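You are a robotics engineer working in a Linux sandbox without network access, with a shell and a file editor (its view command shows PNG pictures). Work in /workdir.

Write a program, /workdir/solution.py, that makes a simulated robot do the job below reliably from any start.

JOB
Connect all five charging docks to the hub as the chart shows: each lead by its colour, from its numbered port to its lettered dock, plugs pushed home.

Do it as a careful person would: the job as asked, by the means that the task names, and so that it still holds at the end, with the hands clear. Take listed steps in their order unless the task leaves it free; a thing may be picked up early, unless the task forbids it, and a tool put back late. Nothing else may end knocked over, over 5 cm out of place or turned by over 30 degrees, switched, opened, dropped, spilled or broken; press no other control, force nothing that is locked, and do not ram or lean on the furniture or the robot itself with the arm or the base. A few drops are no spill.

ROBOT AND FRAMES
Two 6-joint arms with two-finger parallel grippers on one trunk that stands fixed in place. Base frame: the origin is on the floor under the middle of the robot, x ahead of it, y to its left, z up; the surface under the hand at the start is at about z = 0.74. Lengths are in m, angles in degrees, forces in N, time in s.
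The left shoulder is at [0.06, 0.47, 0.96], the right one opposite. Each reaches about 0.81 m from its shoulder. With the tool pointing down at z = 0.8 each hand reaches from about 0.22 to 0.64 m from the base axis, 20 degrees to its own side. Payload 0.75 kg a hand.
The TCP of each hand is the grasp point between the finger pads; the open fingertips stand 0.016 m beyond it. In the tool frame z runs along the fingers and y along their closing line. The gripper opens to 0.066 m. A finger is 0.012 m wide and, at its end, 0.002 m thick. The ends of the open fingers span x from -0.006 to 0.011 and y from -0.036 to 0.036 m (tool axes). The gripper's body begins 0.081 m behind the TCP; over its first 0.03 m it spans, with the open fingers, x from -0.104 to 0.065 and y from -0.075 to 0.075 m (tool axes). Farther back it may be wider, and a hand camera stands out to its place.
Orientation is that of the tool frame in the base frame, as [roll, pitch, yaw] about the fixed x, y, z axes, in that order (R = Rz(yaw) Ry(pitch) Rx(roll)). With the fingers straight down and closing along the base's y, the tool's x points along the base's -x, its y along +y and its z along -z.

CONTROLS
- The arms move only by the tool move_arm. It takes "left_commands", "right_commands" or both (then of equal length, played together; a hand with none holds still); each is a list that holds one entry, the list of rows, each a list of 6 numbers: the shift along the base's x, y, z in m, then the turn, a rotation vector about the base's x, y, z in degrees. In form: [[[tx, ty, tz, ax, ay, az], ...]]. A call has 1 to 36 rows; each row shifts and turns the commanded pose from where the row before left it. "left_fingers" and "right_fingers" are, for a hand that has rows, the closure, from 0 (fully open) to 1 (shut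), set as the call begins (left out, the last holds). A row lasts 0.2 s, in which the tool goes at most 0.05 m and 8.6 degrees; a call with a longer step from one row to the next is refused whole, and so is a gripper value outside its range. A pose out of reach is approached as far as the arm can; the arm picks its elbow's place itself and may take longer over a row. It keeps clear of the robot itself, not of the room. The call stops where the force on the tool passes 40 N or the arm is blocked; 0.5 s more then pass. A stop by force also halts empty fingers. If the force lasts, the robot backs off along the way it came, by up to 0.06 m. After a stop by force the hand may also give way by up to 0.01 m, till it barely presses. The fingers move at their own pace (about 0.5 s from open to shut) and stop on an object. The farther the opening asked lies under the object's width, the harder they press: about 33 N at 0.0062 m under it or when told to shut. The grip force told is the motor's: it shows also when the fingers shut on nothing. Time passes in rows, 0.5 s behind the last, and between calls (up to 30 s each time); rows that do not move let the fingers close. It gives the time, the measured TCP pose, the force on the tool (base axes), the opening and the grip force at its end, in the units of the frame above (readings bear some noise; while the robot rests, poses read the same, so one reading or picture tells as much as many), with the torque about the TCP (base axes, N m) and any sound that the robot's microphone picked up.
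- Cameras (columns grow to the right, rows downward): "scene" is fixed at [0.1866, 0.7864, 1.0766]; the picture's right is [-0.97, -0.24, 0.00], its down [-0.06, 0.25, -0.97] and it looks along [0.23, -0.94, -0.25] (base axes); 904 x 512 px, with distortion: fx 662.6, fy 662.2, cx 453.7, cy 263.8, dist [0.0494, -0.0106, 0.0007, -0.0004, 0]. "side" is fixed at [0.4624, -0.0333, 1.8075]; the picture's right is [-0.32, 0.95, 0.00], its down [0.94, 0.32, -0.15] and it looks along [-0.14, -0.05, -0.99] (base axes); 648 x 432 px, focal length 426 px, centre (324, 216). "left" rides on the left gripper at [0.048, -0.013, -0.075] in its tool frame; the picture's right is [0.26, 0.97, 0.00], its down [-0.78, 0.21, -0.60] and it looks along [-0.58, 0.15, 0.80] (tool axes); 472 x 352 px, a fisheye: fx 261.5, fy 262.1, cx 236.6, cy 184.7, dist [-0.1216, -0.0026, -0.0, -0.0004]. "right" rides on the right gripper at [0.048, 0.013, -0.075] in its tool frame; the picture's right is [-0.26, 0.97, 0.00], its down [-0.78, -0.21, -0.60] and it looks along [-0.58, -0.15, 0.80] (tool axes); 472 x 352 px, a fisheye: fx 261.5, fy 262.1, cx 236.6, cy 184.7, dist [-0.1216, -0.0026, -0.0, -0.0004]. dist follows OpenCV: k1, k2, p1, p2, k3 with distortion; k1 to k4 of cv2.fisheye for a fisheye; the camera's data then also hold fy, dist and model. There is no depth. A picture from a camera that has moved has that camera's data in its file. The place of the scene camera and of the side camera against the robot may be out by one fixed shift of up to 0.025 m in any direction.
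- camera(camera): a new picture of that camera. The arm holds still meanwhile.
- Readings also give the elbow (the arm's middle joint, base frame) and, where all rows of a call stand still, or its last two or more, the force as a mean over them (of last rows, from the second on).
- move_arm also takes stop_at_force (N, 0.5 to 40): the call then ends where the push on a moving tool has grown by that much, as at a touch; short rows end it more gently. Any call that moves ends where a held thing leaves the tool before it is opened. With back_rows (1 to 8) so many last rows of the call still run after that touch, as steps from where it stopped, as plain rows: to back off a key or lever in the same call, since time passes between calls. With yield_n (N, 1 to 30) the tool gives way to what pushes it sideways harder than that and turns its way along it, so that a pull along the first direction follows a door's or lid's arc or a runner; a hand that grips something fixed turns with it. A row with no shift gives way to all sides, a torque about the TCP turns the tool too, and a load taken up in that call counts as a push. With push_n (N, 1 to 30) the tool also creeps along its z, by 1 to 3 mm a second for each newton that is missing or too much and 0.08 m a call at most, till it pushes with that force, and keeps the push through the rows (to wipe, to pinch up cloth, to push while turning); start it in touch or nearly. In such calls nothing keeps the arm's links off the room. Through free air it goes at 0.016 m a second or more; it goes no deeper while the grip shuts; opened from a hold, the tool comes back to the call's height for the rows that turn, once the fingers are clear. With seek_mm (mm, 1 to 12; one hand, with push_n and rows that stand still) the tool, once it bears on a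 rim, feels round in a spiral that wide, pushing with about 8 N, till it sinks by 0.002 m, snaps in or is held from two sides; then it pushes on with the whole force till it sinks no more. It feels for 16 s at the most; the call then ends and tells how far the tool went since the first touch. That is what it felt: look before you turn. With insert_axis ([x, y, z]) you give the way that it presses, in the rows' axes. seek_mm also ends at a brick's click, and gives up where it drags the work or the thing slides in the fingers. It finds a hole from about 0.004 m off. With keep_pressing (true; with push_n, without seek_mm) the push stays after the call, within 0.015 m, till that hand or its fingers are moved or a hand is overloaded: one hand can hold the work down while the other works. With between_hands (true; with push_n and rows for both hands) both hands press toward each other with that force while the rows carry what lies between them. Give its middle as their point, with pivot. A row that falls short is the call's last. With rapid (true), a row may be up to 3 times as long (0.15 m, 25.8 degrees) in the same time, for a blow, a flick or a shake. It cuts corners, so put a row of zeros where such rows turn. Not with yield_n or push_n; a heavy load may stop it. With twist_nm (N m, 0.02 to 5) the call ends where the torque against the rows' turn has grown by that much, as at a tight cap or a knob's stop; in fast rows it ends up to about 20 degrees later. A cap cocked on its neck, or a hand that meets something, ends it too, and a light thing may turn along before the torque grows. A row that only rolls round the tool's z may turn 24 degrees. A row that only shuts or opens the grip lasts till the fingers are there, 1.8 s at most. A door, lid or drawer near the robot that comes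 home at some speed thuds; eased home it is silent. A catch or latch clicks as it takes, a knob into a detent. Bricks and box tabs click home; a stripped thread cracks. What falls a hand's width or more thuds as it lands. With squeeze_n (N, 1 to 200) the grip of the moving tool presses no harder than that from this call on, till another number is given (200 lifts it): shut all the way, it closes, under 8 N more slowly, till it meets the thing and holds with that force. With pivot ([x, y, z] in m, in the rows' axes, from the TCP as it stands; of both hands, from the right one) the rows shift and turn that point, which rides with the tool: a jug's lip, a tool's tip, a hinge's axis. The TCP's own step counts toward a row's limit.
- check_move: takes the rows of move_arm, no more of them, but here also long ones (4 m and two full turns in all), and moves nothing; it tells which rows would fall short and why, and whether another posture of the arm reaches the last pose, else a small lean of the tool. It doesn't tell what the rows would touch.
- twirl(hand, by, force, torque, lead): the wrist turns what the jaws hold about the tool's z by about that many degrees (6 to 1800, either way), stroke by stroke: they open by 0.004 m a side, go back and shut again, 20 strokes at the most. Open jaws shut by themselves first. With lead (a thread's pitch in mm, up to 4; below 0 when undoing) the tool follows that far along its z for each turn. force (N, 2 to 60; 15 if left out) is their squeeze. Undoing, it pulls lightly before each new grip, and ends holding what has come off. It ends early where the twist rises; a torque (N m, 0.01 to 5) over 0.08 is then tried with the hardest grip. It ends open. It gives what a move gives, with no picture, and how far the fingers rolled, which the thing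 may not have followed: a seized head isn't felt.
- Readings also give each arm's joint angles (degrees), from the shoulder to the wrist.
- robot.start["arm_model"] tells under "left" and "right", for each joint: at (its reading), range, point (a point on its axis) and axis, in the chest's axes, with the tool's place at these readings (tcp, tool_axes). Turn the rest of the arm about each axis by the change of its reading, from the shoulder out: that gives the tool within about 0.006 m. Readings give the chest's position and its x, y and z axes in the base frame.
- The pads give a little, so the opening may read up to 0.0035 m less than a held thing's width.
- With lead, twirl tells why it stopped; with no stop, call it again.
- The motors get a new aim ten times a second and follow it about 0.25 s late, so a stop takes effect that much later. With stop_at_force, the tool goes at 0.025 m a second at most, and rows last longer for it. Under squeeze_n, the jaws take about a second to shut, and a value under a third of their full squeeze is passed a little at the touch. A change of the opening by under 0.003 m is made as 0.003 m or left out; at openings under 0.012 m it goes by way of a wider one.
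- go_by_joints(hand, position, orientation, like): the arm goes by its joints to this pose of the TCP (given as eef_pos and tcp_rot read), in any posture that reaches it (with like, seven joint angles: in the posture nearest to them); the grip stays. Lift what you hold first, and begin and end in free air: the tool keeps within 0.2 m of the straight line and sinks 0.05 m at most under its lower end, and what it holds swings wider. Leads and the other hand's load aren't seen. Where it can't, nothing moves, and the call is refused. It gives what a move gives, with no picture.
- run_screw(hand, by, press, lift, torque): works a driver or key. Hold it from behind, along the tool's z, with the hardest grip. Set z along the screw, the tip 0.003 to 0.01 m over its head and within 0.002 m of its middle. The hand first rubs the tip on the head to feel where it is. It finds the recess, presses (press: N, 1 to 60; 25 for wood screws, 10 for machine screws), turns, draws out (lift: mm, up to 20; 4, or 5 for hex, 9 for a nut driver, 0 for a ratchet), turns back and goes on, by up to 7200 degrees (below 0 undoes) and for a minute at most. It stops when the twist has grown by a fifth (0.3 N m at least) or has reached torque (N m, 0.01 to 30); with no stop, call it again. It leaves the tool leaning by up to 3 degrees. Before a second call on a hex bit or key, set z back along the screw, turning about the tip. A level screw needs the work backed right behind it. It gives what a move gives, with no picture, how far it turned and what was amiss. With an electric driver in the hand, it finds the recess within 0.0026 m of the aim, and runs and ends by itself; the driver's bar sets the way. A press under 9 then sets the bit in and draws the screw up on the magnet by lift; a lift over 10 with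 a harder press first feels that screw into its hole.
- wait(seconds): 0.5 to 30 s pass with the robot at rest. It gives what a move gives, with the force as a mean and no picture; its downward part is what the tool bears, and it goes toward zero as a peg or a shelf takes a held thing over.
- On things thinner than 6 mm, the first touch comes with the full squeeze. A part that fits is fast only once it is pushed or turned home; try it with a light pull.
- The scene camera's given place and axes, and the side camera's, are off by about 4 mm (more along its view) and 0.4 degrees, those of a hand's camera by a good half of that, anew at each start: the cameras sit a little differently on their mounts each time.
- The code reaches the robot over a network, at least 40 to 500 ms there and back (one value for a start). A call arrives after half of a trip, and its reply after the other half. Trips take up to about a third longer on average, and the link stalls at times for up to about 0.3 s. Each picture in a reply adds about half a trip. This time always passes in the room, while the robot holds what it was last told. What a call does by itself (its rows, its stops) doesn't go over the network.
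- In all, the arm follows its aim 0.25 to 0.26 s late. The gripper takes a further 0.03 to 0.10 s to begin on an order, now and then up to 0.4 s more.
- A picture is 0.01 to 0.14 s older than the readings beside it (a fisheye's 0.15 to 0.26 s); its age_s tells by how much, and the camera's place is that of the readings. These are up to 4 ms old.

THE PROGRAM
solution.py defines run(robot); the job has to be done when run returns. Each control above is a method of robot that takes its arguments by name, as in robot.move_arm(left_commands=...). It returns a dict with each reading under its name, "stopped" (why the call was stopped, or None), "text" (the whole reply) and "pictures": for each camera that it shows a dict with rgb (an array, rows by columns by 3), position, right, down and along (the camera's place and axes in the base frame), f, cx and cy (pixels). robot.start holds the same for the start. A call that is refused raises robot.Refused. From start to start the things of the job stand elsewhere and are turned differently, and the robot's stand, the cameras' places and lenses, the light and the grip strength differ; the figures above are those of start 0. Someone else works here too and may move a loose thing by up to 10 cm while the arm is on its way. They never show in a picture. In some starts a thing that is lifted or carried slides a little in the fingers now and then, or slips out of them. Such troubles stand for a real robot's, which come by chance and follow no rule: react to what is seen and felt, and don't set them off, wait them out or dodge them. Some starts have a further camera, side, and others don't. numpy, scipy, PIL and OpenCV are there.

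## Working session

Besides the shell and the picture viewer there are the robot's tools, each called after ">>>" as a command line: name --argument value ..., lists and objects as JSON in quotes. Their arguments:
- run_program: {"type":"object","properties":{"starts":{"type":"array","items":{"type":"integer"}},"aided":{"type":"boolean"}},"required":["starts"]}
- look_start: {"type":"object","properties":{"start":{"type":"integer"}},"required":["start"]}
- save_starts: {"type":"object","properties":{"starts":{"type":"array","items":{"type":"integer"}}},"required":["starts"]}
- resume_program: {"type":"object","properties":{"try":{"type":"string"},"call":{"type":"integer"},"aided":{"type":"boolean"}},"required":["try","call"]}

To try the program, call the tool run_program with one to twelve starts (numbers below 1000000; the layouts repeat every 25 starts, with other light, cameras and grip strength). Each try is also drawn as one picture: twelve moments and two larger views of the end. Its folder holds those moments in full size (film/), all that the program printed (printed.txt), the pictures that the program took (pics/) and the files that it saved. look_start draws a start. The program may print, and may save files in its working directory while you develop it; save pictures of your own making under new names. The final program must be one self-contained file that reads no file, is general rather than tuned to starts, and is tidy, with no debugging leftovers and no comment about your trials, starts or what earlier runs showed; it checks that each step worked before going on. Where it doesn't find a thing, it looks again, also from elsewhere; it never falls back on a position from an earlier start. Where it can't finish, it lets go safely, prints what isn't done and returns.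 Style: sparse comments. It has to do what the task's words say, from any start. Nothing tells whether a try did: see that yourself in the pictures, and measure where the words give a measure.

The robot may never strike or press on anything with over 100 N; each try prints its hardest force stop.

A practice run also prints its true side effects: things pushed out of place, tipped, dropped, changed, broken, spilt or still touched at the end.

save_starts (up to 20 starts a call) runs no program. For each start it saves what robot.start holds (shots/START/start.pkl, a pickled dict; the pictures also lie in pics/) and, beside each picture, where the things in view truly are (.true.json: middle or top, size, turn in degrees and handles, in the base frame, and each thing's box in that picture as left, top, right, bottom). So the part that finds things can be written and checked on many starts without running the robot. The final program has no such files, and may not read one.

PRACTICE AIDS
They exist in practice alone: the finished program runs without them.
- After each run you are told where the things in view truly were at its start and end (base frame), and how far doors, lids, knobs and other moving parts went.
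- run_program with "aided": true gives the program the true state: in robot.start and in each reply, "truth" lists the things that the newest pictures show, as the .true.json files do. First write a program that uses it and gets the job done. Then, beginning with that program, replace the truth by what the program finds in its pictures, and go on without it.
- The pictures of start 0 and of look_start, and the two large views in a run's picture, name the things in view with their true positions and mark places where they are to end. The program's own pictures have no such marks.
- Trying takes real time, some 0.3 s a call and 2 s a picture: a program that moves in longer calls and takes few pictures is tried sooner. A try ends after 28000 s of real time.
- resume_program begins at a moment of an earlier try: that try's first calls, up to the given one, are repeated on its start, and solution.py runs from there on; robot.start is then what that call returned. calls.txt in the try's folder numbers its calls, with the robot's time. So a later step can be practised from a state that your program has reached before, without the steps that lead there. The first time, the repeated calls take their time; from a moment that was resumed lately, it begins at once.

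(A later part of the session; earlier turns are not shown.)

```bash
cd /workdir; ls; wc -l src/*; cat src/a_base.py src/b_arm.py
```

```text
a1.py
a2.py
a3.py
b1.py
b2.py
build.py
cam.py
dev.py
e1.py
e2.py
e3.py
e4.py
ev.py
exp_base.py
f1.py
f2.py
ins.py
kin.py
lib.py
m1.py
m2.py
m3.py
p1.py
p2.py
p3.py
pics
poses004.pkl
poses004b.pkl
probe_base.py
runs
s1.py
s2.py
s3.py
shots
solution.py
src
src_v1
start0
sub.py
sv.py
t1.py
t2.py
t3.py
t4.py
t5.py
t6.py
t7.py
t8.py
trk0.py
v
views011.pkl
  142 src/a_base.py
  141 src/b_arm.py
  174 src/c_view.py
  242 src/d_bench.py
  202 src/e_plugs.py
   87 src/f_read.py
  223 src/g_place.py
  244 src/h_hand.py
  163 src/i_order.py
  163 src/j_job.py
 1781 total
"""Connects the five charging docks to the hub as the chart shows, guided by the two hand cameras."""
import itertools

import cv2
import numpy as np
from scipy.ndimage import gaussian_filter1d
from scipy.optimize import linear_sum_assignment
from scipy.spatial.transform import Rotation

MM = 0.001
DEG = np.pi / 180
TABLE = 0.74
X, Y, Z = np.eye(3)


class Trouble(Exception):
    """A step did not work out."""


class Moved(Trouble):
    """A plug no longer lies as it did when the step was planned."""


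# ---------------------------------------------------------------- geometry

def rot(vector):
    return cv2.Rodrigues(np.array(vector, float))[0]


def rotvec(matrix):
    return Rotation.from_matrix(matrix).as_rotvec()


def frame(place=(0, 0, 0), turn=np.eye(3)):
    pose = np.eye(4)
    pose[:3, :3], pose[:3, 3] = turn, place
    return pose


def from_axes(place, axes):
    u, _, vt = np.linalg.svd(np.transpose(axes))
    return frame(place, u @ vt)


def inverse(pose):
    return frame(-pose[:3, 3] @ pose[:3, :3], pose[:3, :3].T)


def transform(pose, points):
    return np.asarray(points) @ pose[:3, :3].T + pose[:3, 3]


def shifted(pose, by):
    return frame(pose[:3, 3] + by, pose[:3, :3])


def twist(start, end):
    return np.r_[end[:3, 3] - start[:3, 3], rotvec(end[:3, :3] @ start[:3, :3].T)]


def twisted(pose, by):
    return frame(pose[:3, 3] + by[:3], rot(by[3:]) @ pose[:3, :3])


def heading(pose):
    return np.arctan2(pose[1, 0], pose[0, 0])


def tool_pose(place, yaw=0.0, pitch=0.0):
    """Fingers down, leaning ahead by pitch, with the camera behind them."""
    return frame(place, rot(yaw * Z) @ rot(-pitch * Y) @ np.diag([-1.0, 1.0, -1.0]))


def facing(tool):
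    return np.arctan2(-tool[0, 1], tool[1, 1])


def unit(vectors):
    return vectors / (np.linalg.norm(vectors, axis=-1, keepdims=True) + 1e-12)


def ramp(value, low, high):
    return np.clip((value - low) / (high - low), 0, 1)


class Chain:
    """Kinematics of one arm."""
    JOINTS = [0, 1, 3, 4, 5, 6]
    REACH = 0.588

    def __init__(self, start, side):
        model = start["arm_model"][side]
        chest = from_axes(start["chest position"], start["chest axes"])
        self.zero = np.radians(model["at"])[self.JOINTS]
        self.limits = np.radians(model["range"])[self.JOINTS]
        self.points = transform(chest, np.array(model["point"])[self.JOINTS])
        self.axes = unit(np.array(model["axis"])[self.JOINTS]) @ chest[:3, :3].T
        self.tool = chest @ from_axes(model["tcp"], model["tool_axes"])
        self.wrist = transform(inverse(self.tool), self.points[4])

    def forward(self, q):
        """The tool's pose and its Jacobian."""
        turn, shift, axes, points = np.eye(3), np.zeros(3), [], []
        for axis, point, angle in zip(self.axes, self.points, q - self.zero):
            axes.append(turn @ axis)
            points.append(turn @ point + shift)
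            turn = turn @ rot(axis * angle)
            shift = points[-1] - turn @ point
        pose = frame(shift, turn) @ self.tool
        return pose, np.vstack([np.cross(axes, pose[:3, 3] - points).T, np.transpose(axes)])

    def solve(self, pose, q):
        q = np.array(q)
        for _ in range(40):
            now, jacobian = self.forward(q)
            error = twist(now, pose)
            if np.abs(error).max() < 1e-6:
                break
            step = np.linalg.solve(jacobian.T @ jacobian + 1e-6 * np.eye(6), jacobian.T @ error)
            q += step * min(1, 0.5 / np.abs(step).max())
        if q[4] < 0:
            q[3:] = q[3] + np.pi, -q[4], q[5] + np.pi
        return (q + np.pi) % (2 * np.pi) - np.pi

    def stretch(self, pose):
        return np.linalg.norm(transform(pose, self.wrist) - self.points[1])

    def winding(self, pose):
        """The tool's yaw, counted on the side that the wrist turns through."""
        ahead = np.arctan2(*(transform(pose, self.wrist) - self.points[1])[1::-1])
        return ahead + (facing(pose) - ahead + np.pi) % (2 * np.pi) - np.pi

    def leeway(self, pose, q):
        """How far the posture is from full stretch, joint limits and a straight wrist; below 0 is unusable."""
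        stretch = (self.REACH - self.stretch(pose)) / 0.03
        if stretch < 0:
            return stretch
        q = self.solve(pose, q)
        if np.abs(twist(self.forward(q)[0], pose)).max() > 1e-4:
            return -1.0
        limit = np.minimum(q - self.limits[:, 0], self.limits[:, 1] - q).min()
        return min(stretch, (limit - 6 * DEG) / (15 * DEG), (q[4] - 12 * DEG) / (15 * DEG))


# ---------------------------------------------------------------- arm

class Arm:
    """Drives one soft arm to poses as its motors read them, making up for friction and sag."""
    PLAY = np.radians([0.28, 0.68, 0.42, 0.14, 0.07, 0.26])
    STIFFNESS = np.array([1.25, 3.5, 3.5, 1.2, 4.0, 1.0]) / DEG
    SCATTER = np.radians([0.1, 0.17, 0.22, 0.3, 0.25, 0.35])
    MOST_LOAD = 6.3 * DEG
    OPEN = 0.066

    def __init__(self, robot, side):
        self.robot, self.side = robot, side
        self.sign = 1 if side == "left" else -1
        self.chain, self.snapped = Chain(robot.start, side), False
        self.sense(robot.start)
        self.aim, self.way, self.slack = self.q.copy(), np.zeros(6), np.zeros(6)
        self.nominal = self.mount = inverse(self.pose) @ picture_pose(robot.start["pictures"][side])
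        self.droop = np.r_[0, 0, 8 * MM, np.radians([0, -0.5, 0, -0.95, -0.3, 0])]
        self.droop_cov = np.diag(np.r_[np.full(3, 3 * MM), np.radians([1, 1, 0.5, 0.3, 0.3, 0.2])] ** 2)
        self.rest = self.chain.solve(tool_pose((0.35, 0.25 * self.sign, 0.95), 0, 15 * DEG), self.q)

    def sense(self, reply):
        def reading(name):
            return reply[f"{self.side}_{name}"]
        turn = Rotation.from_euler("xyz", reading("tcp_rot"), degrees=True).as_matrix()
        self.pose = frame(reading("eef_pos"), turn)
        self.q = self.chain.solve(self.pose, np.radians(reading("joint angles"))[Chain.JOINTS])
        self.width, self.force = reading("width"), np.array(reading("wrist_force"))
        self.stopped = reply.get("stopped")
        self.snapped |= any("heard" in line and "snap" in line for line in reply.get("text", "").splitlines())

    def droop_terms(self, q):
        """Joint offsets from the aim, per unit of a fixed pose offset and of gravity's sag."""
        pose, jacobian = self.chain.forward(q)
        terms = np.zeros((6, 9))
        terms[:, :6] = np.linalg.solve(jacobian.T @ jacobian + 1e-5 * np.eye(6), jacobian.T)
        terms[:, 3:6] = terms[:, 3:6] @ pose[:3, :3]
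        terms[[1, 2, 4], [6, 7, 8]] = jacobian[2, [1, 2, 4]] / [0.4, 0.4, 0.1]
        return terms

    def aim_for(self, q, way):
        """The aim that leaves the joints at q when they come along way."""
        return q - self.droop_terms(q) @ self.droop + np.clip(way / (0.1 * DEG), -1, 1) * self.PLAY

    def send(self, aims, opening=None, still=0, **options):
        rows, last = [], self.chain.forward(self.aim)[0]
        for aim in aims:
            pose = self.chain.forward(aim)[0]
            step = twist(last, pose)
            count = int(max(np.linalg.norm(step[:3]) / 0.048, np.linalg.norm(step[3:]) / (8.3 * DEG))) + 1
            rows += [np.r_[step[:3], step[3:] / DEG] / count] * count
            last = pose
        rows = np.array(rows + [np.zeros(6)] * still)
        if opening is not None:
            options[f"{self.side}_fingers"] = float(1 - opening / self.OPEN)
        for part in np.array_split(rows, -(-len(rows) // 36)):
            try:
                reply = self.robot.move_arm(**{f"{self.side}_commands": [part.tolist()]}, **options)
            except self.robot.Refused as refusal:
                raise Trouble(f"a move was refused: {refusal}")
            self.sense(reply)
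            if self.stopped or "commanded pose is now" in reply["text"]:
                self.stopped = self.stopped or "out of reach"
                self.aim = self.q.copy()
                self.droop[:6] = 0
                self.droop_cov[:6, :6] += np.diag(np.r_[np.full(3, 2 * MM), np.full(3, 0.5 * DEG)] ** 2)
                return
        if aims:
            self.aim = aims[-1]

    def learn(self, way):
        moved = np.abs(way) > 0.1 * DEG
        terms = self.droop_terms(self.q)[moved]
        error = (self.q - self.aim + np.sign(way) * self.PLAY)[moved] - terms @ self.droop
        self.droop_cov += np.diag(np.r_[np.full(3, 0.25 * MM), np.full(3, 0.05 * DEG), np.zeros(3)] ** 2)
        spread = terms @ self.droop_cov @ terms.T + np.diag(self.SCATTER[moved] ** 2)
        if error @ np.linalg.solve(spread, error) < 60:
            gain = self.droop_cov @ terms.T @ np.linalg.inv(spread)
            self.droop = self.droop + gain @ error
            self.droop_cov = self.droop_cov - gain @ terms @ self.droop_cov

    def move(self, *poses, step=0.035, opening=None, still=0, free=True):
        """Goes through the poses in straight lines, slowing toward the last."""
        path, last = [self.q], self.pose
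        for pose in poses:
            if self.chain.stretch(pose) > Chain.REACH + 0.008:
                raise Trouble("a pose is out of reach")
            change = twist(last, pose)
            rows = max(np.linalg.norm(change[:3]) / step, np.linalg.norm(change[3:]) / (6.5 * DEG))
            easing = pose is poses[-1] and rows > 1.5
            count = int(rows * (1.5 if easing else 1)) + 1
            for t in np.arange(1, count + 1) / count:
                path.append(self.chain.solve(twisted(last, change * (t * t * (3 - 2 * t) if easing else t)), path[-1]))
            last = pose
        aims, way = [], np.zeros(6)
        for before, q in zip(path, path[1:]):
            way = q - before + np.clip(way, -0.1 * DEG, 0.1 * DEG) * (np.abs(q - before) < 0.1 * DEG)
            aims.append(self.aim_for(q, way))
        self.send(aims, opening, still)
        if self.stopped:
            raise Trouble(f"the {self.side} arm was stopped: {self.stopped}")
        if free:
            self.learn(way if len(aims) > 1 else self.q - path[0])
        self.way, ran = np.sign(way), (np.abs(self.q - path[0]) > 0.15 * DEG) & free
        self.slack = np.where(ran, self.aim - self.q - self.way * self.PLAY, -self.droop_terms(self.q) @ self.droop)

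    def creep(self, pose, rows=2, free=True):
        """A short step on from the last move, for which the joints are expected to trail as they just did."""
        q, before = self.chain.solve(pose, self.q), self.q
        self.way = np.where(np.abs(q - before) > 0.03 * DEG, np.sign(q - before), self.way)
        aim = q + self.slack + self.way * self.PLAY
        self.send([self.aim + (aim - self.aim) * (row + 1) / rows for row in range(rows)])
        ran = ((self.q - before) * self.way > 0.05 * DEG) & free
        self.slack += 0.5 * ran * (self.aim - self.q - self.way * self.PLAY - self.slack)

    def press(self, pose, push):
        """Holds the pose and presses with the force push, slanting it where the shoulder is too weak."""
        q = self.chain.solve(pose, self.q)
        give = self.chain.forward(q)[1][:3] / self.STIFFNESS
        excess = push @ give[:, 0] - np.clip(push @ give[:, 0], -self.MOST_LOAD, self.MOST_LOAD)
        load = (push - excess / give[1, 0] * Y) @ give
        aim = q + self.slack + self.way * self.PLAY + load * min(1, self.MOST_LOAD / np.abs(load).max())
        self.send([(self.aim + aim) / 2, aim], still=1)

    def grip(self, opening):
        self.send([], opening, still=1)

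    def picture(self):
        return self.robot.camera(camera=self.side)["pictures"][self.side]

    def view(self):
        """A new picture with the joint angles it belongs to; the fingers are masked."""
        picture = self.picture()
        view = View(picture, self.mount)
        self.pose = picture_pose(picture) @ inverse(self.nominal)
        self.q = self.chain.solve(self.pose, self.q)
        view.arm, view.q = self, self.q
        view.free[view.cover(fingers(np.eye(4), self.width), 3)] = 0
        return view
```

```bash
cd /workdir; cat src/i_order.py src/j_job.py; cat dev.py; cat build.py; cat p1.py
```

```text
# ---------------------------------------------------------------- the order of moves

def hull(*groups):
    return cv2.convexHull(np.float32(np.concatenate(groups) / MM))


def outside(region, place):
    """How far a place lies outside a convex region."""
    return -cv2.pointPolygonTest(region, (place[0] / MM, place[1] / MM), True) * MM


def behind(pose, distance):
    return pose[:2, 3] - distance * pose[:2, 0]


class Planner:
    """Chooses moves, each an errand and a pose on the table to lay its plug in, or None for the plug's socket.

    Leads with short ways come first, and flat plugs before round ones. Plugs that a lead would sweep or cover are set
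    aside beforehand. Leads with long ways are walked, plug by plug, along the lane behind the finished ones.
    """
    LENGTH, TAIL, LEASH, LANE = 0.42, 0.06, 0.265, 0.205

    def __init__(self, work):
        self.work, self.lane = work, work.bench.front() - self.LANE
        self.leads = sorted(zip(work.plugs[::2], work.plugs[1::2]), key=lambda lead: sum(abs(self.way(plug)) for plug in lead))
        middle = tool_pose((self.lane, 0, TABLE), 0, PITCHES[0])
        self.reach = {arm: Chain.REACH + arm.chain.stretch(middle) - arm.chain.stretch(work.bench.reading_for(arm, middle))
                      for arm in work.arms}

    def way(self, plug):
        return self.work.socket(plug)[1] - self.work.pose_of(plug)[1, 3]

    def footprint(self, first, second):
        """The corners of the area that a lead takes up with its plugs in these poses."""
        depth = 0.19 * np.sqrt(max(0.1, 1 - (np.linalg.norm(first[:2, 3] - second[:2, 3]) / self.LENGTH) ** 2))
        return np.array([behind(pose, back) for pose in (first, second) for back in (-0.015, depth)])

    def area(self, plug):
        return self.footprint(self.work.pose_of(plug), self.work.pose_of(plug.partner))

    def claim(self, lead):
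        """All that a lead will pass over until it is connected."""
        final = self.footprint(*map(self.work.seated, lead))
        walked = not any(plug.home for plug in lead) and min(abs(self.way(plug)) for plug in lead) > 0.18
        return hull(self.area(lead[0]), final, final - (0.12 * walked, 0))

    def pull(self, plug, pose):
        """How far the other end of its lead is dragged when a plug is brought to a pose."""
        return np.linalg.norm(behind(pose, self.TAIL) - behind(self.work.pose_of(plug.partner), self.TAIL)) - self.LEASH

    def spare(self, errands, spot):
        """Roughly how much reach the best of the errands has left on a spot."""
        tools = {errand.pitch: tool_pose(spot[:3, 3] + 0.012 * Z, heading(spot), errand.pitch) for errand in errands}
        return max([self.reach[errand.arm] - errand.arm.chain.stretch(tools[errand.pitch]) for errand in errands] + [-1])

    def spots(self, plug, xs):
        """Poses on the table, turned the way that the cable lets a plug lie there, each with what speaks against it."""
        work, ys = self.work, self.work.bench.places()[:, 1]
        others = [other for other in work.plugs if other is not plug and not other.home]
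        arches = [hull(self.area(flat)) for flat, _ in self.leads if flat.home and flat.partner.home]
        litter = blur(sum(layer for colour, layer in work.cables.items() if colour != plug.colour), 11)
        for x in xs:
            for y in np.arange(max(ys.min() - 0.22, -0.56), min(ys.max() + 0.24, 0.56), 0.01):
                away = (x, y) - work.pose_of(plug.partner)[:2, 3]
                chord = np.arctan2(away[1], away[0])
                bend = min(2.6 * np.sqrt(max(0, 1 - np.linalg.norm(away) / self.LENGTH)), abs(chord))
                spot = plug.shape.lying(x, y, np.sign(chord) * min(abs(chord) - bend, 60 * DEG))
                cost = 4 * max(0, self.pull(plug, spot)) + 0.4 * sample(litter, Plan.cells(spot[:3, 3]))
                cost += sum(4 * max(0, 0.06 - np.linalg.norm(work.pose_of(other)[:2, 3] - (x, y))) for other in others)
                yield cost + sum(3 * max(0, 0.025 - outside(arch, (x, y))) for arch in arches), spot

    def overtakes(self, plug, spot, berth=0.0):
        partner = self.work.pose_of(plug.partner)[1, 3]
        return not plug.partner.home and (spot[1, 3] - partner) * np.sign(self.work.pose_of(plug)[1, 3] - partner) < berth

    def best_move(self, plug, rated):
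        """The move to the best of the rated spots that an arm can bring the plug to."""
        takers = self.work.takers(plug)
        spots = [spot for _, spot in sorted(rated, key=lambda pair: pair[0]) if self.spare(takers, spot) > 0.012]
        for spot in spots[:25]:
            errand = easiest(takers, lambda errand: errand.ease_at(spot))
            if errand:
                return errand, spot

    def insertion(self, plug):
        errand = easiest(self.work.takers(plug), Errand.ease_in)
        return errand and (errand, None)

    def walk(self, plug):
        """A move along the lane that brings a plug nearer to its socket or within reach of the arm that serves it."""
        goal, inserters = self.work.socket(plug)[1], self.work.inserters(plug)
        move = self.best_move(plug, [(cost + abs(spot[1, 3] - goal) + 0.5 * abs(spot[0, 3] - self.lane)
                                      - 2 * np.clip(self.spare(inserters, spot), 0, 0.04), spot)
                                     for cost, spot in self.spots(plug, (self.lane, self.lane - 0.025))
                                     if not self.overtakes(plug, spot, 0.06)])
        if move and (abs(move[1][1, 3] - goal) < abs(self.way(plug)) - 0.04
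                     or not self.insertion(plug) and self.spare(inserters, move[1]) > 0.02):
            return move

    def advance(self, plug):
        insertion, partner = self.insertion(plug), plug.partner
        follows = not partner.home and self.way(partner) * self.way(plug) > 0 and abs(self.way(partner)) > 0.15
        if insertion and not (follows and self.pull(plug, self.work.seated(plug)) > 0.025):
            return insertion
        for walker in [partner, plug] if insertion else [plug] + [partner] * follows:
            move = self.walk(walker)
            if move:
                return move
        return insertion

    def lies_under(self, plug, other):
        return self.work.layers[plug.colour] < self.work.layers[other.colour]

    def in_the_way(self, plug, spot):
        """The loose plugs that a move would sweep or cover, the outermost first."""
        work, target = self.work, self.work.seated(plug) if spot is None else spot
        after = self.footprint(target, work.pose_of(plug.partner))
        found = [other for other in work.plugs if other.seen and other.colour != plug.colour and outside(
            hull(after) if self.lies_under(other, plug) else hull(after, self.area(plug)), other.seen.place) < 0.022]
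        if plug.partner.seen and spot is None and outside(
                hull(target[None, :2, 3], behind(target, 0.14)[None]), plug.partner.seen.place) < 0.03:
            found.append(plug.partner)
        return sorted(found, key=lambda other: -abs(other.seen.place[1] - after[:, 1].mean()))

    def set_aside(self, plug, busy):
        """A move that takes a plug out of the way of the leads before it, or first a plug that lies on its lead."""
        work, here = self.work, plug.seen.place
        others = [other for other in work.plugs if other.seen and other.colour != plug.colour]
        rank = {colour: rank for rank, colour in enumerate(lead[0].colour for lead in self.leads)}
        for other in sorted(others, key=lambda other: -abs(other.seen.place[1] - here[1])):
            if (rank[other.colour] > rank[plug.colour] and self.lies_under(plug, other) and other.asides < 3
                    and outside(hull(self.area(plug)), other.seen.place) < 0.015):
                return self.set_aside(other, busy)
        claims = [self.claim(lead) for lead in self.leads[:rank[plug.colour]] if not all(end.home for end in lead)]
        if plug.colour == busy.colour:
            claims.append(hull(work.seated(busy)[None, :2, 3], behind(work.seated(busy), 0.14)[None]))
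        tops = [hull(self.area(other)) for other in others if other.kind == "flat" and self.lies_under(plug, other)]
        rated = []
        for cost, spot in self.spots(plug, self.lane + np.array([-0.04, -0.02, 0, 0.04, 0.08, 0.12])):
            place, covered = spot[:2, 3], hull(self.footprint(spot, work.pose_of(plug.partner)))
            cost += np.linalg.norm(place - here[:2]) + 0.12 * self.overtakes(plug, spot) + 0.03 * abs(heading(spot))
            cost += sum(6 * max(0, 0.04 - outside(claim, place)) for claim in claims)
            cost += 0.06 * sum(outside(top, place) < 0.01 for top in tops)
            cost += 0.04 * sum(outside(covered, other.seen.place) < 0.015 for other in others)
            rated.append((cost - np.clip(self.spare(work.inserters(plug), spot), 0, 0.03), spot))
        move = self.best_move(plug, rated)
        if move and np.linalg.norm(move[1][:2, 3] - here[:2]) > 0.015:
            move[0].plug.asides += 1
            return move

    def next_plug(self):
        return next((plug for lead in self.leads for plug in lead if not plug.home), None)

    def next_move(self, plug):
        move = self.advance(plug)
        for other in self.in_the_way(move[0].plug, move[1]) if move else []:
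            aside = other.asides < 3 and self.set_aside(other, plug)
            if aside:
                return aside
        return move


# ---------------------------------------------------------------- the job

class Job(Workplace):
    PATIENCE = 8

    def __init__(self, robot):
        super().__init__(robot)
        self.layers, self.known_inserters, self.known_takers = dict.fromkeys(TINTS, 0), {}, {}

    def errands(self, plug):
        return [Errand(self, arm, plug, pitch) for pitch in PITCHES for arm in self.arms]

    def inserters(self, plug):
        if plug not in self.known_inserters:
            self.known_inserters[plug] = [errand for errand in self.errands(plug) if errand.ease_in() > 0.1]
        return self.known_inserters[plug]

    def takers(self, plug):
        if plug not in self.known_takers:
            errands = self.errands(plug) if plug.seen else []
            for errand in errands:
                errand.ease = errand.ease_at(plug.seen.pose)
            self.known_takers[plug] = [errand for errand in errands if errand.ease > 0.1]
        return self.known_takers[plug]

    def scan_from(self, x, y, z, pitch):
        arm = max(self.arms, key=lambda arm: arm.sign * y + 0.02 * (arm not in self.parked))
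        pose = tool_pose((x, y, z), 0, pitch)
        return self.scan(arm, pose, Arm.OPEN) if self.leeway(arm, pose) > -0.1 else None

    def search(self, plug, looks):
        """Looks for a plug, first near where it was."""
        ys, near = self.bench.places()[:, 1], self.pose_of(plug)[:2, 3]
        stations = [(x, y, z) for x, z in ((0.33, 0.9), (0.26, 0.88), (0.4, 0.87))
                    for y in np.arange(ys.min() - 0.15 + 0.03 * (plug.failures % 3), ys.max() + 0.2, 0.09)]
        stations.sort(key=lambda station: np.hypot(station[0] + 0.05 - near[0], station[1] - near[1]))
        for station in stations[:looks]:
            if not (plug.seen and plug.seen.score > 0.66):
                self.scan_from(*station, (15 if abs(station[1]) < 0.2 else 5) * DEG)

    def examine_crossings(self, planner):
        """Looks which lead lies on top wherever a plug lies within another lead."""
        above = []
        for first, second in itertools.combinations([lead[0] for lead in planner.leads], 2):
            inside = [end for lead, other in ((first, second), (second, first)) for end in (lead, lead.partner)
                      if outside(hull(planner.area(other)), self.pose_of(end)[:2, 3]) < 0.022]
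            evidence = 0
            for x, aside in ((0.25, 0), (0.3, 0.04), (0.25, -0.04)):
                if inside and abs(evidence) < 8:
                    plan = self.scan_from(x, np.mean([behind(self.pose_of(end), 0.1)[1] for end in inside]) + aside, 0.86, 5 * DEG)
                    evidence += plan.bridges(first.colour, second.colour) - plan.bridges(second.colour, first.colour) if plan else 0
            if inside:
                note("crossing", first.colour, second.colour, evidence)  # dev
                above.append((first.colour, second.colour) if evidence > 0 else (second.colour, first.colour))
        for upper, lower in above * len(above):
            self.layers[upper] = max(self.layers[upper], self.layers[lower] + 1)

    def handle(self, errand, spot):
        """Carries a plug to its socket, or to the pose spot on the table."""
        plug = errand.plug
        note(plug, plug.label, errand.arm.side, round(errand.pitch / DEG), "from", plug.seen.place * 1000, round(heading(plug.seen.pose) / DEG), "via", None if spot is None else (spot[:2, 3] * 1000, round(heading(spot) / DEG)))  # dev
        try:
            errand.take()
            self.cables[plug.colour][:], self.sharpness[:] = 0, 2.2
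            if spot is None:
                errand.insert()
            else:
                errand.lay(spot)
        except Moved:
            raise
        except Trouble:
            self.recover(errand)
            raise

    def recover(self, errand):
        """Lays a plug that is still in the hand back where it was, or else lifts the empty hand clear."""
        arm, tool = errand.arm, self.bench.true(errand.arm)
        if errand.grasp is not None and errand.origin is not None and errand.holds():
            self.move(arm, shifted(tool, min(0, self.bench.front() - 0.05 - tool[0, 3]) * X), step=0.012, free=False)
            return errand.lay(errand.origin)
        if errand.origin is not None and not errand.plug.home:
            errand.plug.last = errand.shape.lying(*tool[:2, 3], facing(tool))
        errand.let_go(Errand.TIGHT_MARGIN)
        self.scan(arm)

    def verify(self, plug):
        """Looks closely whether a plug is home, and presses it in if it stands out."""
        errand = easiest(self.errands(plug), Errand.ease_in)
        tool, colouring = grasp_pose(plug.shape, self.seated(plug), errand.pitch), 0
        for back, aside in ((0.02, 0), (0.035, 0.025), (0.01, -0.02)):
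            view = self.scan(errand.arm, shifted(backed(tool, back, 0.05), aside * errand.arm.sign * Y), 0.04).view
            gap, colouring = self.gap(view, plug), colouring + self.colouring(view, plug) / 3
            if gap is not None and gap < 2.2 * MM:
                break
        plug.doubted = False
        if gap is None and colouring < 0.5:
            plug.home, plug.last = False, self.seated(plug, -0.04)
            raise Trouble(f"{plug} has come out")
        if gap is not None and gap > 2.2 * MM:
            plug.failures += 1
            try:
                errand.push_home(gap)
            except Trouble:
                self.recover(errand)
                raise

    def step(self, planner, plug):
        """Makes the next move toward connecting a plug."""
        for other in self.plugs:
            if not other.home and not other.seen and (other is plug or other.failures < 2):
                self.search(other, 40 if other is plug else 5)
                other.failures += not other.seen
        self.known_takers = {}
        move = planner.next_move(plug)
        if not move:
            plug.seen = None
            raise Trouble(f"{plug} cannot be taken up")
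        self.handle(*move)
        overhead()  # dev

    def connect(self):
        for plug in self.plugs:
            self.search(plug, 6)
        planner, checked = Planner(self), False
        self.examine_crossings(planner)
        for _ in range(90):
            doubted = [plug for plug in self.plugs if plug.home and plug.doubted and plug.failures < self.PATIENCE]
            plug = min(doubted, key=lambda plug: self.socket(plug)[1]) if doubted else planner.next_plug()
            if checked if plug is None else plug.failures >= self.PATIENCE:
                return
            if overtime(): return  # dev
            try:
                if doubted:
                    self.verify(plug)
                elif plug:
                    checked = False
                    self.step(planner, plug)
                else:
                    checked = True
                    for plug in self.plugs:
                        plug.doubted = True
            except Trouble as trouble:
                print(trouble)
                plug.failures += 0.25 if isinstance(trouble, Moved) else 1


def run(robot):
    job = Job(robot)
    try:
        job.survey()
        job.connect()
    except Trouble as trouble:
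        print(trouble)
    for arm in job.arms:
        try:
            job.park(arm)
        except Trouble as trouble:
            print(trouble)
    for plug in job.plugs:
        if not plug.home or plug.doubted:
            print(f"not done: {plug} is not home")


import pickle, time, traceback
np.set_printoptions(precision=1, suppress=True, linewidth=200)
DEV = dict(views=[], calls=0, time=0)


def note(*words):
    print(*[round(w, 1) if isinstance(w, float) else w for w in words], flush=True)


def keep(work, view):
    view.index = len(DEV["views"])
    print(f"      [view {view.index} call {DEV['calls']} t {DEV['time']:.0f} {view.arm.side} fit {view.fit:.2f}]")
    DEV["views"].append(dict(pic=DEV["pic"], truth=DEV["truth"], side=view.arm.side, q=view.q, pose=view.pose, mount=view.arm.mount,
                             width=view.arm.width, tracked=view.tracked, state=work.bench.state.copy(), cov=work.bench.cov.astype(np.float32),
                             places=work.bench.places(), marks=[], home=[(p.colour, p.kind) for p in work.plugs if p.home],
                             seen={(p.colour, p.kind): p.seen.pose for p in work.plugs if p.seen}, neutral=work.neutral.get(view.arm)))


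def mark(view, plug, pose):
    DEV["views"][view.index]["marks"].append((plug.colour, plug.kind, pose))


class Spy:
    def __init__(self, robot):
        self.robot, self.start, self.Refused = robot, robot.start, robot.Refused

    def camera(self, camera):
        reply = self.robot.camera(camera=camera)
        DEV["pic"], DEV["truth"] = reply["pictures"][camera], reply.get("truth")
        DEV["calls"] += 1
        return reply

    def move_arm(self, **options):
        reply = self.robot.move_arm(**options)
        DEV["calls"] += 1
        DEV["time"] = reply.get("time", 0)
        for line in reply["text"].splitlines():
            if "heard" in line and "snap" not in line:
                print("      !!", line)
        return reply


plain_run = run


def run(robot):
    try:
        plain_run(Spy(robot))
    except Exception:
        traceback.print_exc()
        print(traceback.format_exc())
    start = {k: v for k, v in robot.start.items()}
    pickle.dump(dict(views=DEV["views"], start=start), open("log.pkl", "wb"))
    print("calls", DEV["calls"], "time", DEV["time"], "cpu", time.process_time())
import glob,sys
s=''.join(open(f).read() for f in sorted(glob.glob('/workdir/src/[a-z]_*.py')))
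if 'final' in sys.argv: s=''.join(l for l in s.splitlines(True) if not l.rstrip().endswith('# dev'))
else: s+=open('/workdir/dev.py').read()
open('/workdir/solution.py','w').write(s); compile(s,'solution.py','exec'); print(len(s.splitlines()),'lines')
exec(open('/workdir/lib.py').read())
import json
def paint(job,p):
    job.cables[p.colour][:]=0
    a,b=job.pose_of(p),job.pose_of(p.partner); t=np.linspace(0,1,40)[:,None]
    for k in np.arange(0.02,0.4,0.005):
        P=[behind(a,.023),behind(a,k),behind(b,k),behind(b,.023)]; c=(1-t)**3*P[0]+3*t*(1-t)**2*P[1]+3*t*t*(1-t)*P[2]+t**3*P[3]
        if np.linalg.norm(np.diff(c,axis=0),axis=1).sum()>0.375: break
    cv2.polylines(job.cables[p.colour],[Plan.cells(c).astype(np.int32)],False,1,4)
    for q in (a,b): cv2.fillConvexPoly(job.cables[p.colour],cv2.convexHull(Plan.cells(transform(q,p.shape.grip)).astype(np.int32)),1)
def put(job,p,pose):
    if pose is None: p.home,p.seen=True,None
    else: p.seen=Sighting(p.colour,p.kind,pose,0.9,4); p.last=pose
def fake(s):
    rb=Rb(); rb.start=pickle.load(open(f'/workdir/shots/{s}/start.pkl','rb')); job=Job(rb); o=OFF.get(s%25,0)
    job.bench.add(Hub,np.array([0.525,-0.005+o]),(1e-3,1e-3))
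    for y in (0.25,0.16,-0.175,-0.265,-0.355): job.bench.add(Dock,np.array([0.525,y+o]),(1e-3,1e-3))
    T={}
    for f in glob.glob(f'/workdir/shots/{s}/pics/*.true.json'):
        for t in json.load(open(f))['things']:
            if 'plug' in t['name']: T[tuple(t['name'].split()[:2])]=t
    chart=dict(yellow=(0,3),red=(1,1),green=(2,4),blue=(3,2),white=(4,5))
    for p in job.plugs:
        p.part,p.offset=(0,Hub.SOCKETS[chart[p.colour][0]]) if p.kind=='flat' else (chart[p.colour][1],Dock.SOCKETS[0])
    for p in job.plugs:
        t=T.get((p.colour,p.kind))
        if t is None:
            u=T.get((p.colour,p.partner.kind)) or dict(centre=[0.42,o+dict(green=.25,red=.07,yellow=0,white=-.2,blue=-.33)[p.colour]+(0.045 if p.kind=='round' else -0.045),0],yaw=-90)
            t=dict(centre=np.add(u['centre'],(0,0.09 if p.kind=='flat' else -0.09,0)),yaw=u['yaw'])
        put(job,p,p.shape.lying(*t['centre'][:2],(t['yaw']+90)*DEG))
    for p in job.plugs[::2]: paint(job,p)
    job.layers=dict(red=4,blue=3,yellow=2,green=1,white=0)
    return job
def pic(job,txt):
    im=np.full((450,1240,3),90,np.uint8)
    for c,bgr in (('white',(255,255,255)),('green',(0,200,0)),('yellow',(0,220,255)),('blue',(255,100,0)),('red',(0,0,255))): im[job.cables[c]>0.5]=bgr
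    im=np.ascontiguousarray(cv2.resize(im[:390,80:1160][::-1,::-1],None,fx=1/3.2,fy=1/3.2,interpolation=cv2.INTER_AREA)); cv2.putText(im,txt,(2,118),0,0.4,(0,255,255),1); im[:2]=0; im[:,:2]=0; return im
if __name__=='__main__':
  ims=[]
  for s in map(int,sys.argv[1:]):
    job=fake(s); t=time.time(); P=Planner(job); out=[]; ims.append(pic(job,str(s)))
    while P.next_plug() and len(out)<40:
        job.known_takers={}; m=P.next_move(P.next_plug())
        if not m: out.append(f'STUCK {P.next_plug()}'); break
        e,spot=m; p=e.plug; put(job,p,spot); paint(job,p)
        out.append(p.colour[0]+p.kind[0]+(f'({spot[0,3]*100:.0f},{spot[1,3]*100:.0f},{heading(spot)/DEG:.0f})' if spot is not None else f'={e.arm.side[0].upper()}{e.pitch/DEG:.0f}')); ims.append(pic(job,out[-1]))
    print(s,'o',OFF.get(s,0),len(out),f'{time.time()-t:.0f}s',' '.join(out),flush=True)
  show(ims[:44],4)
```

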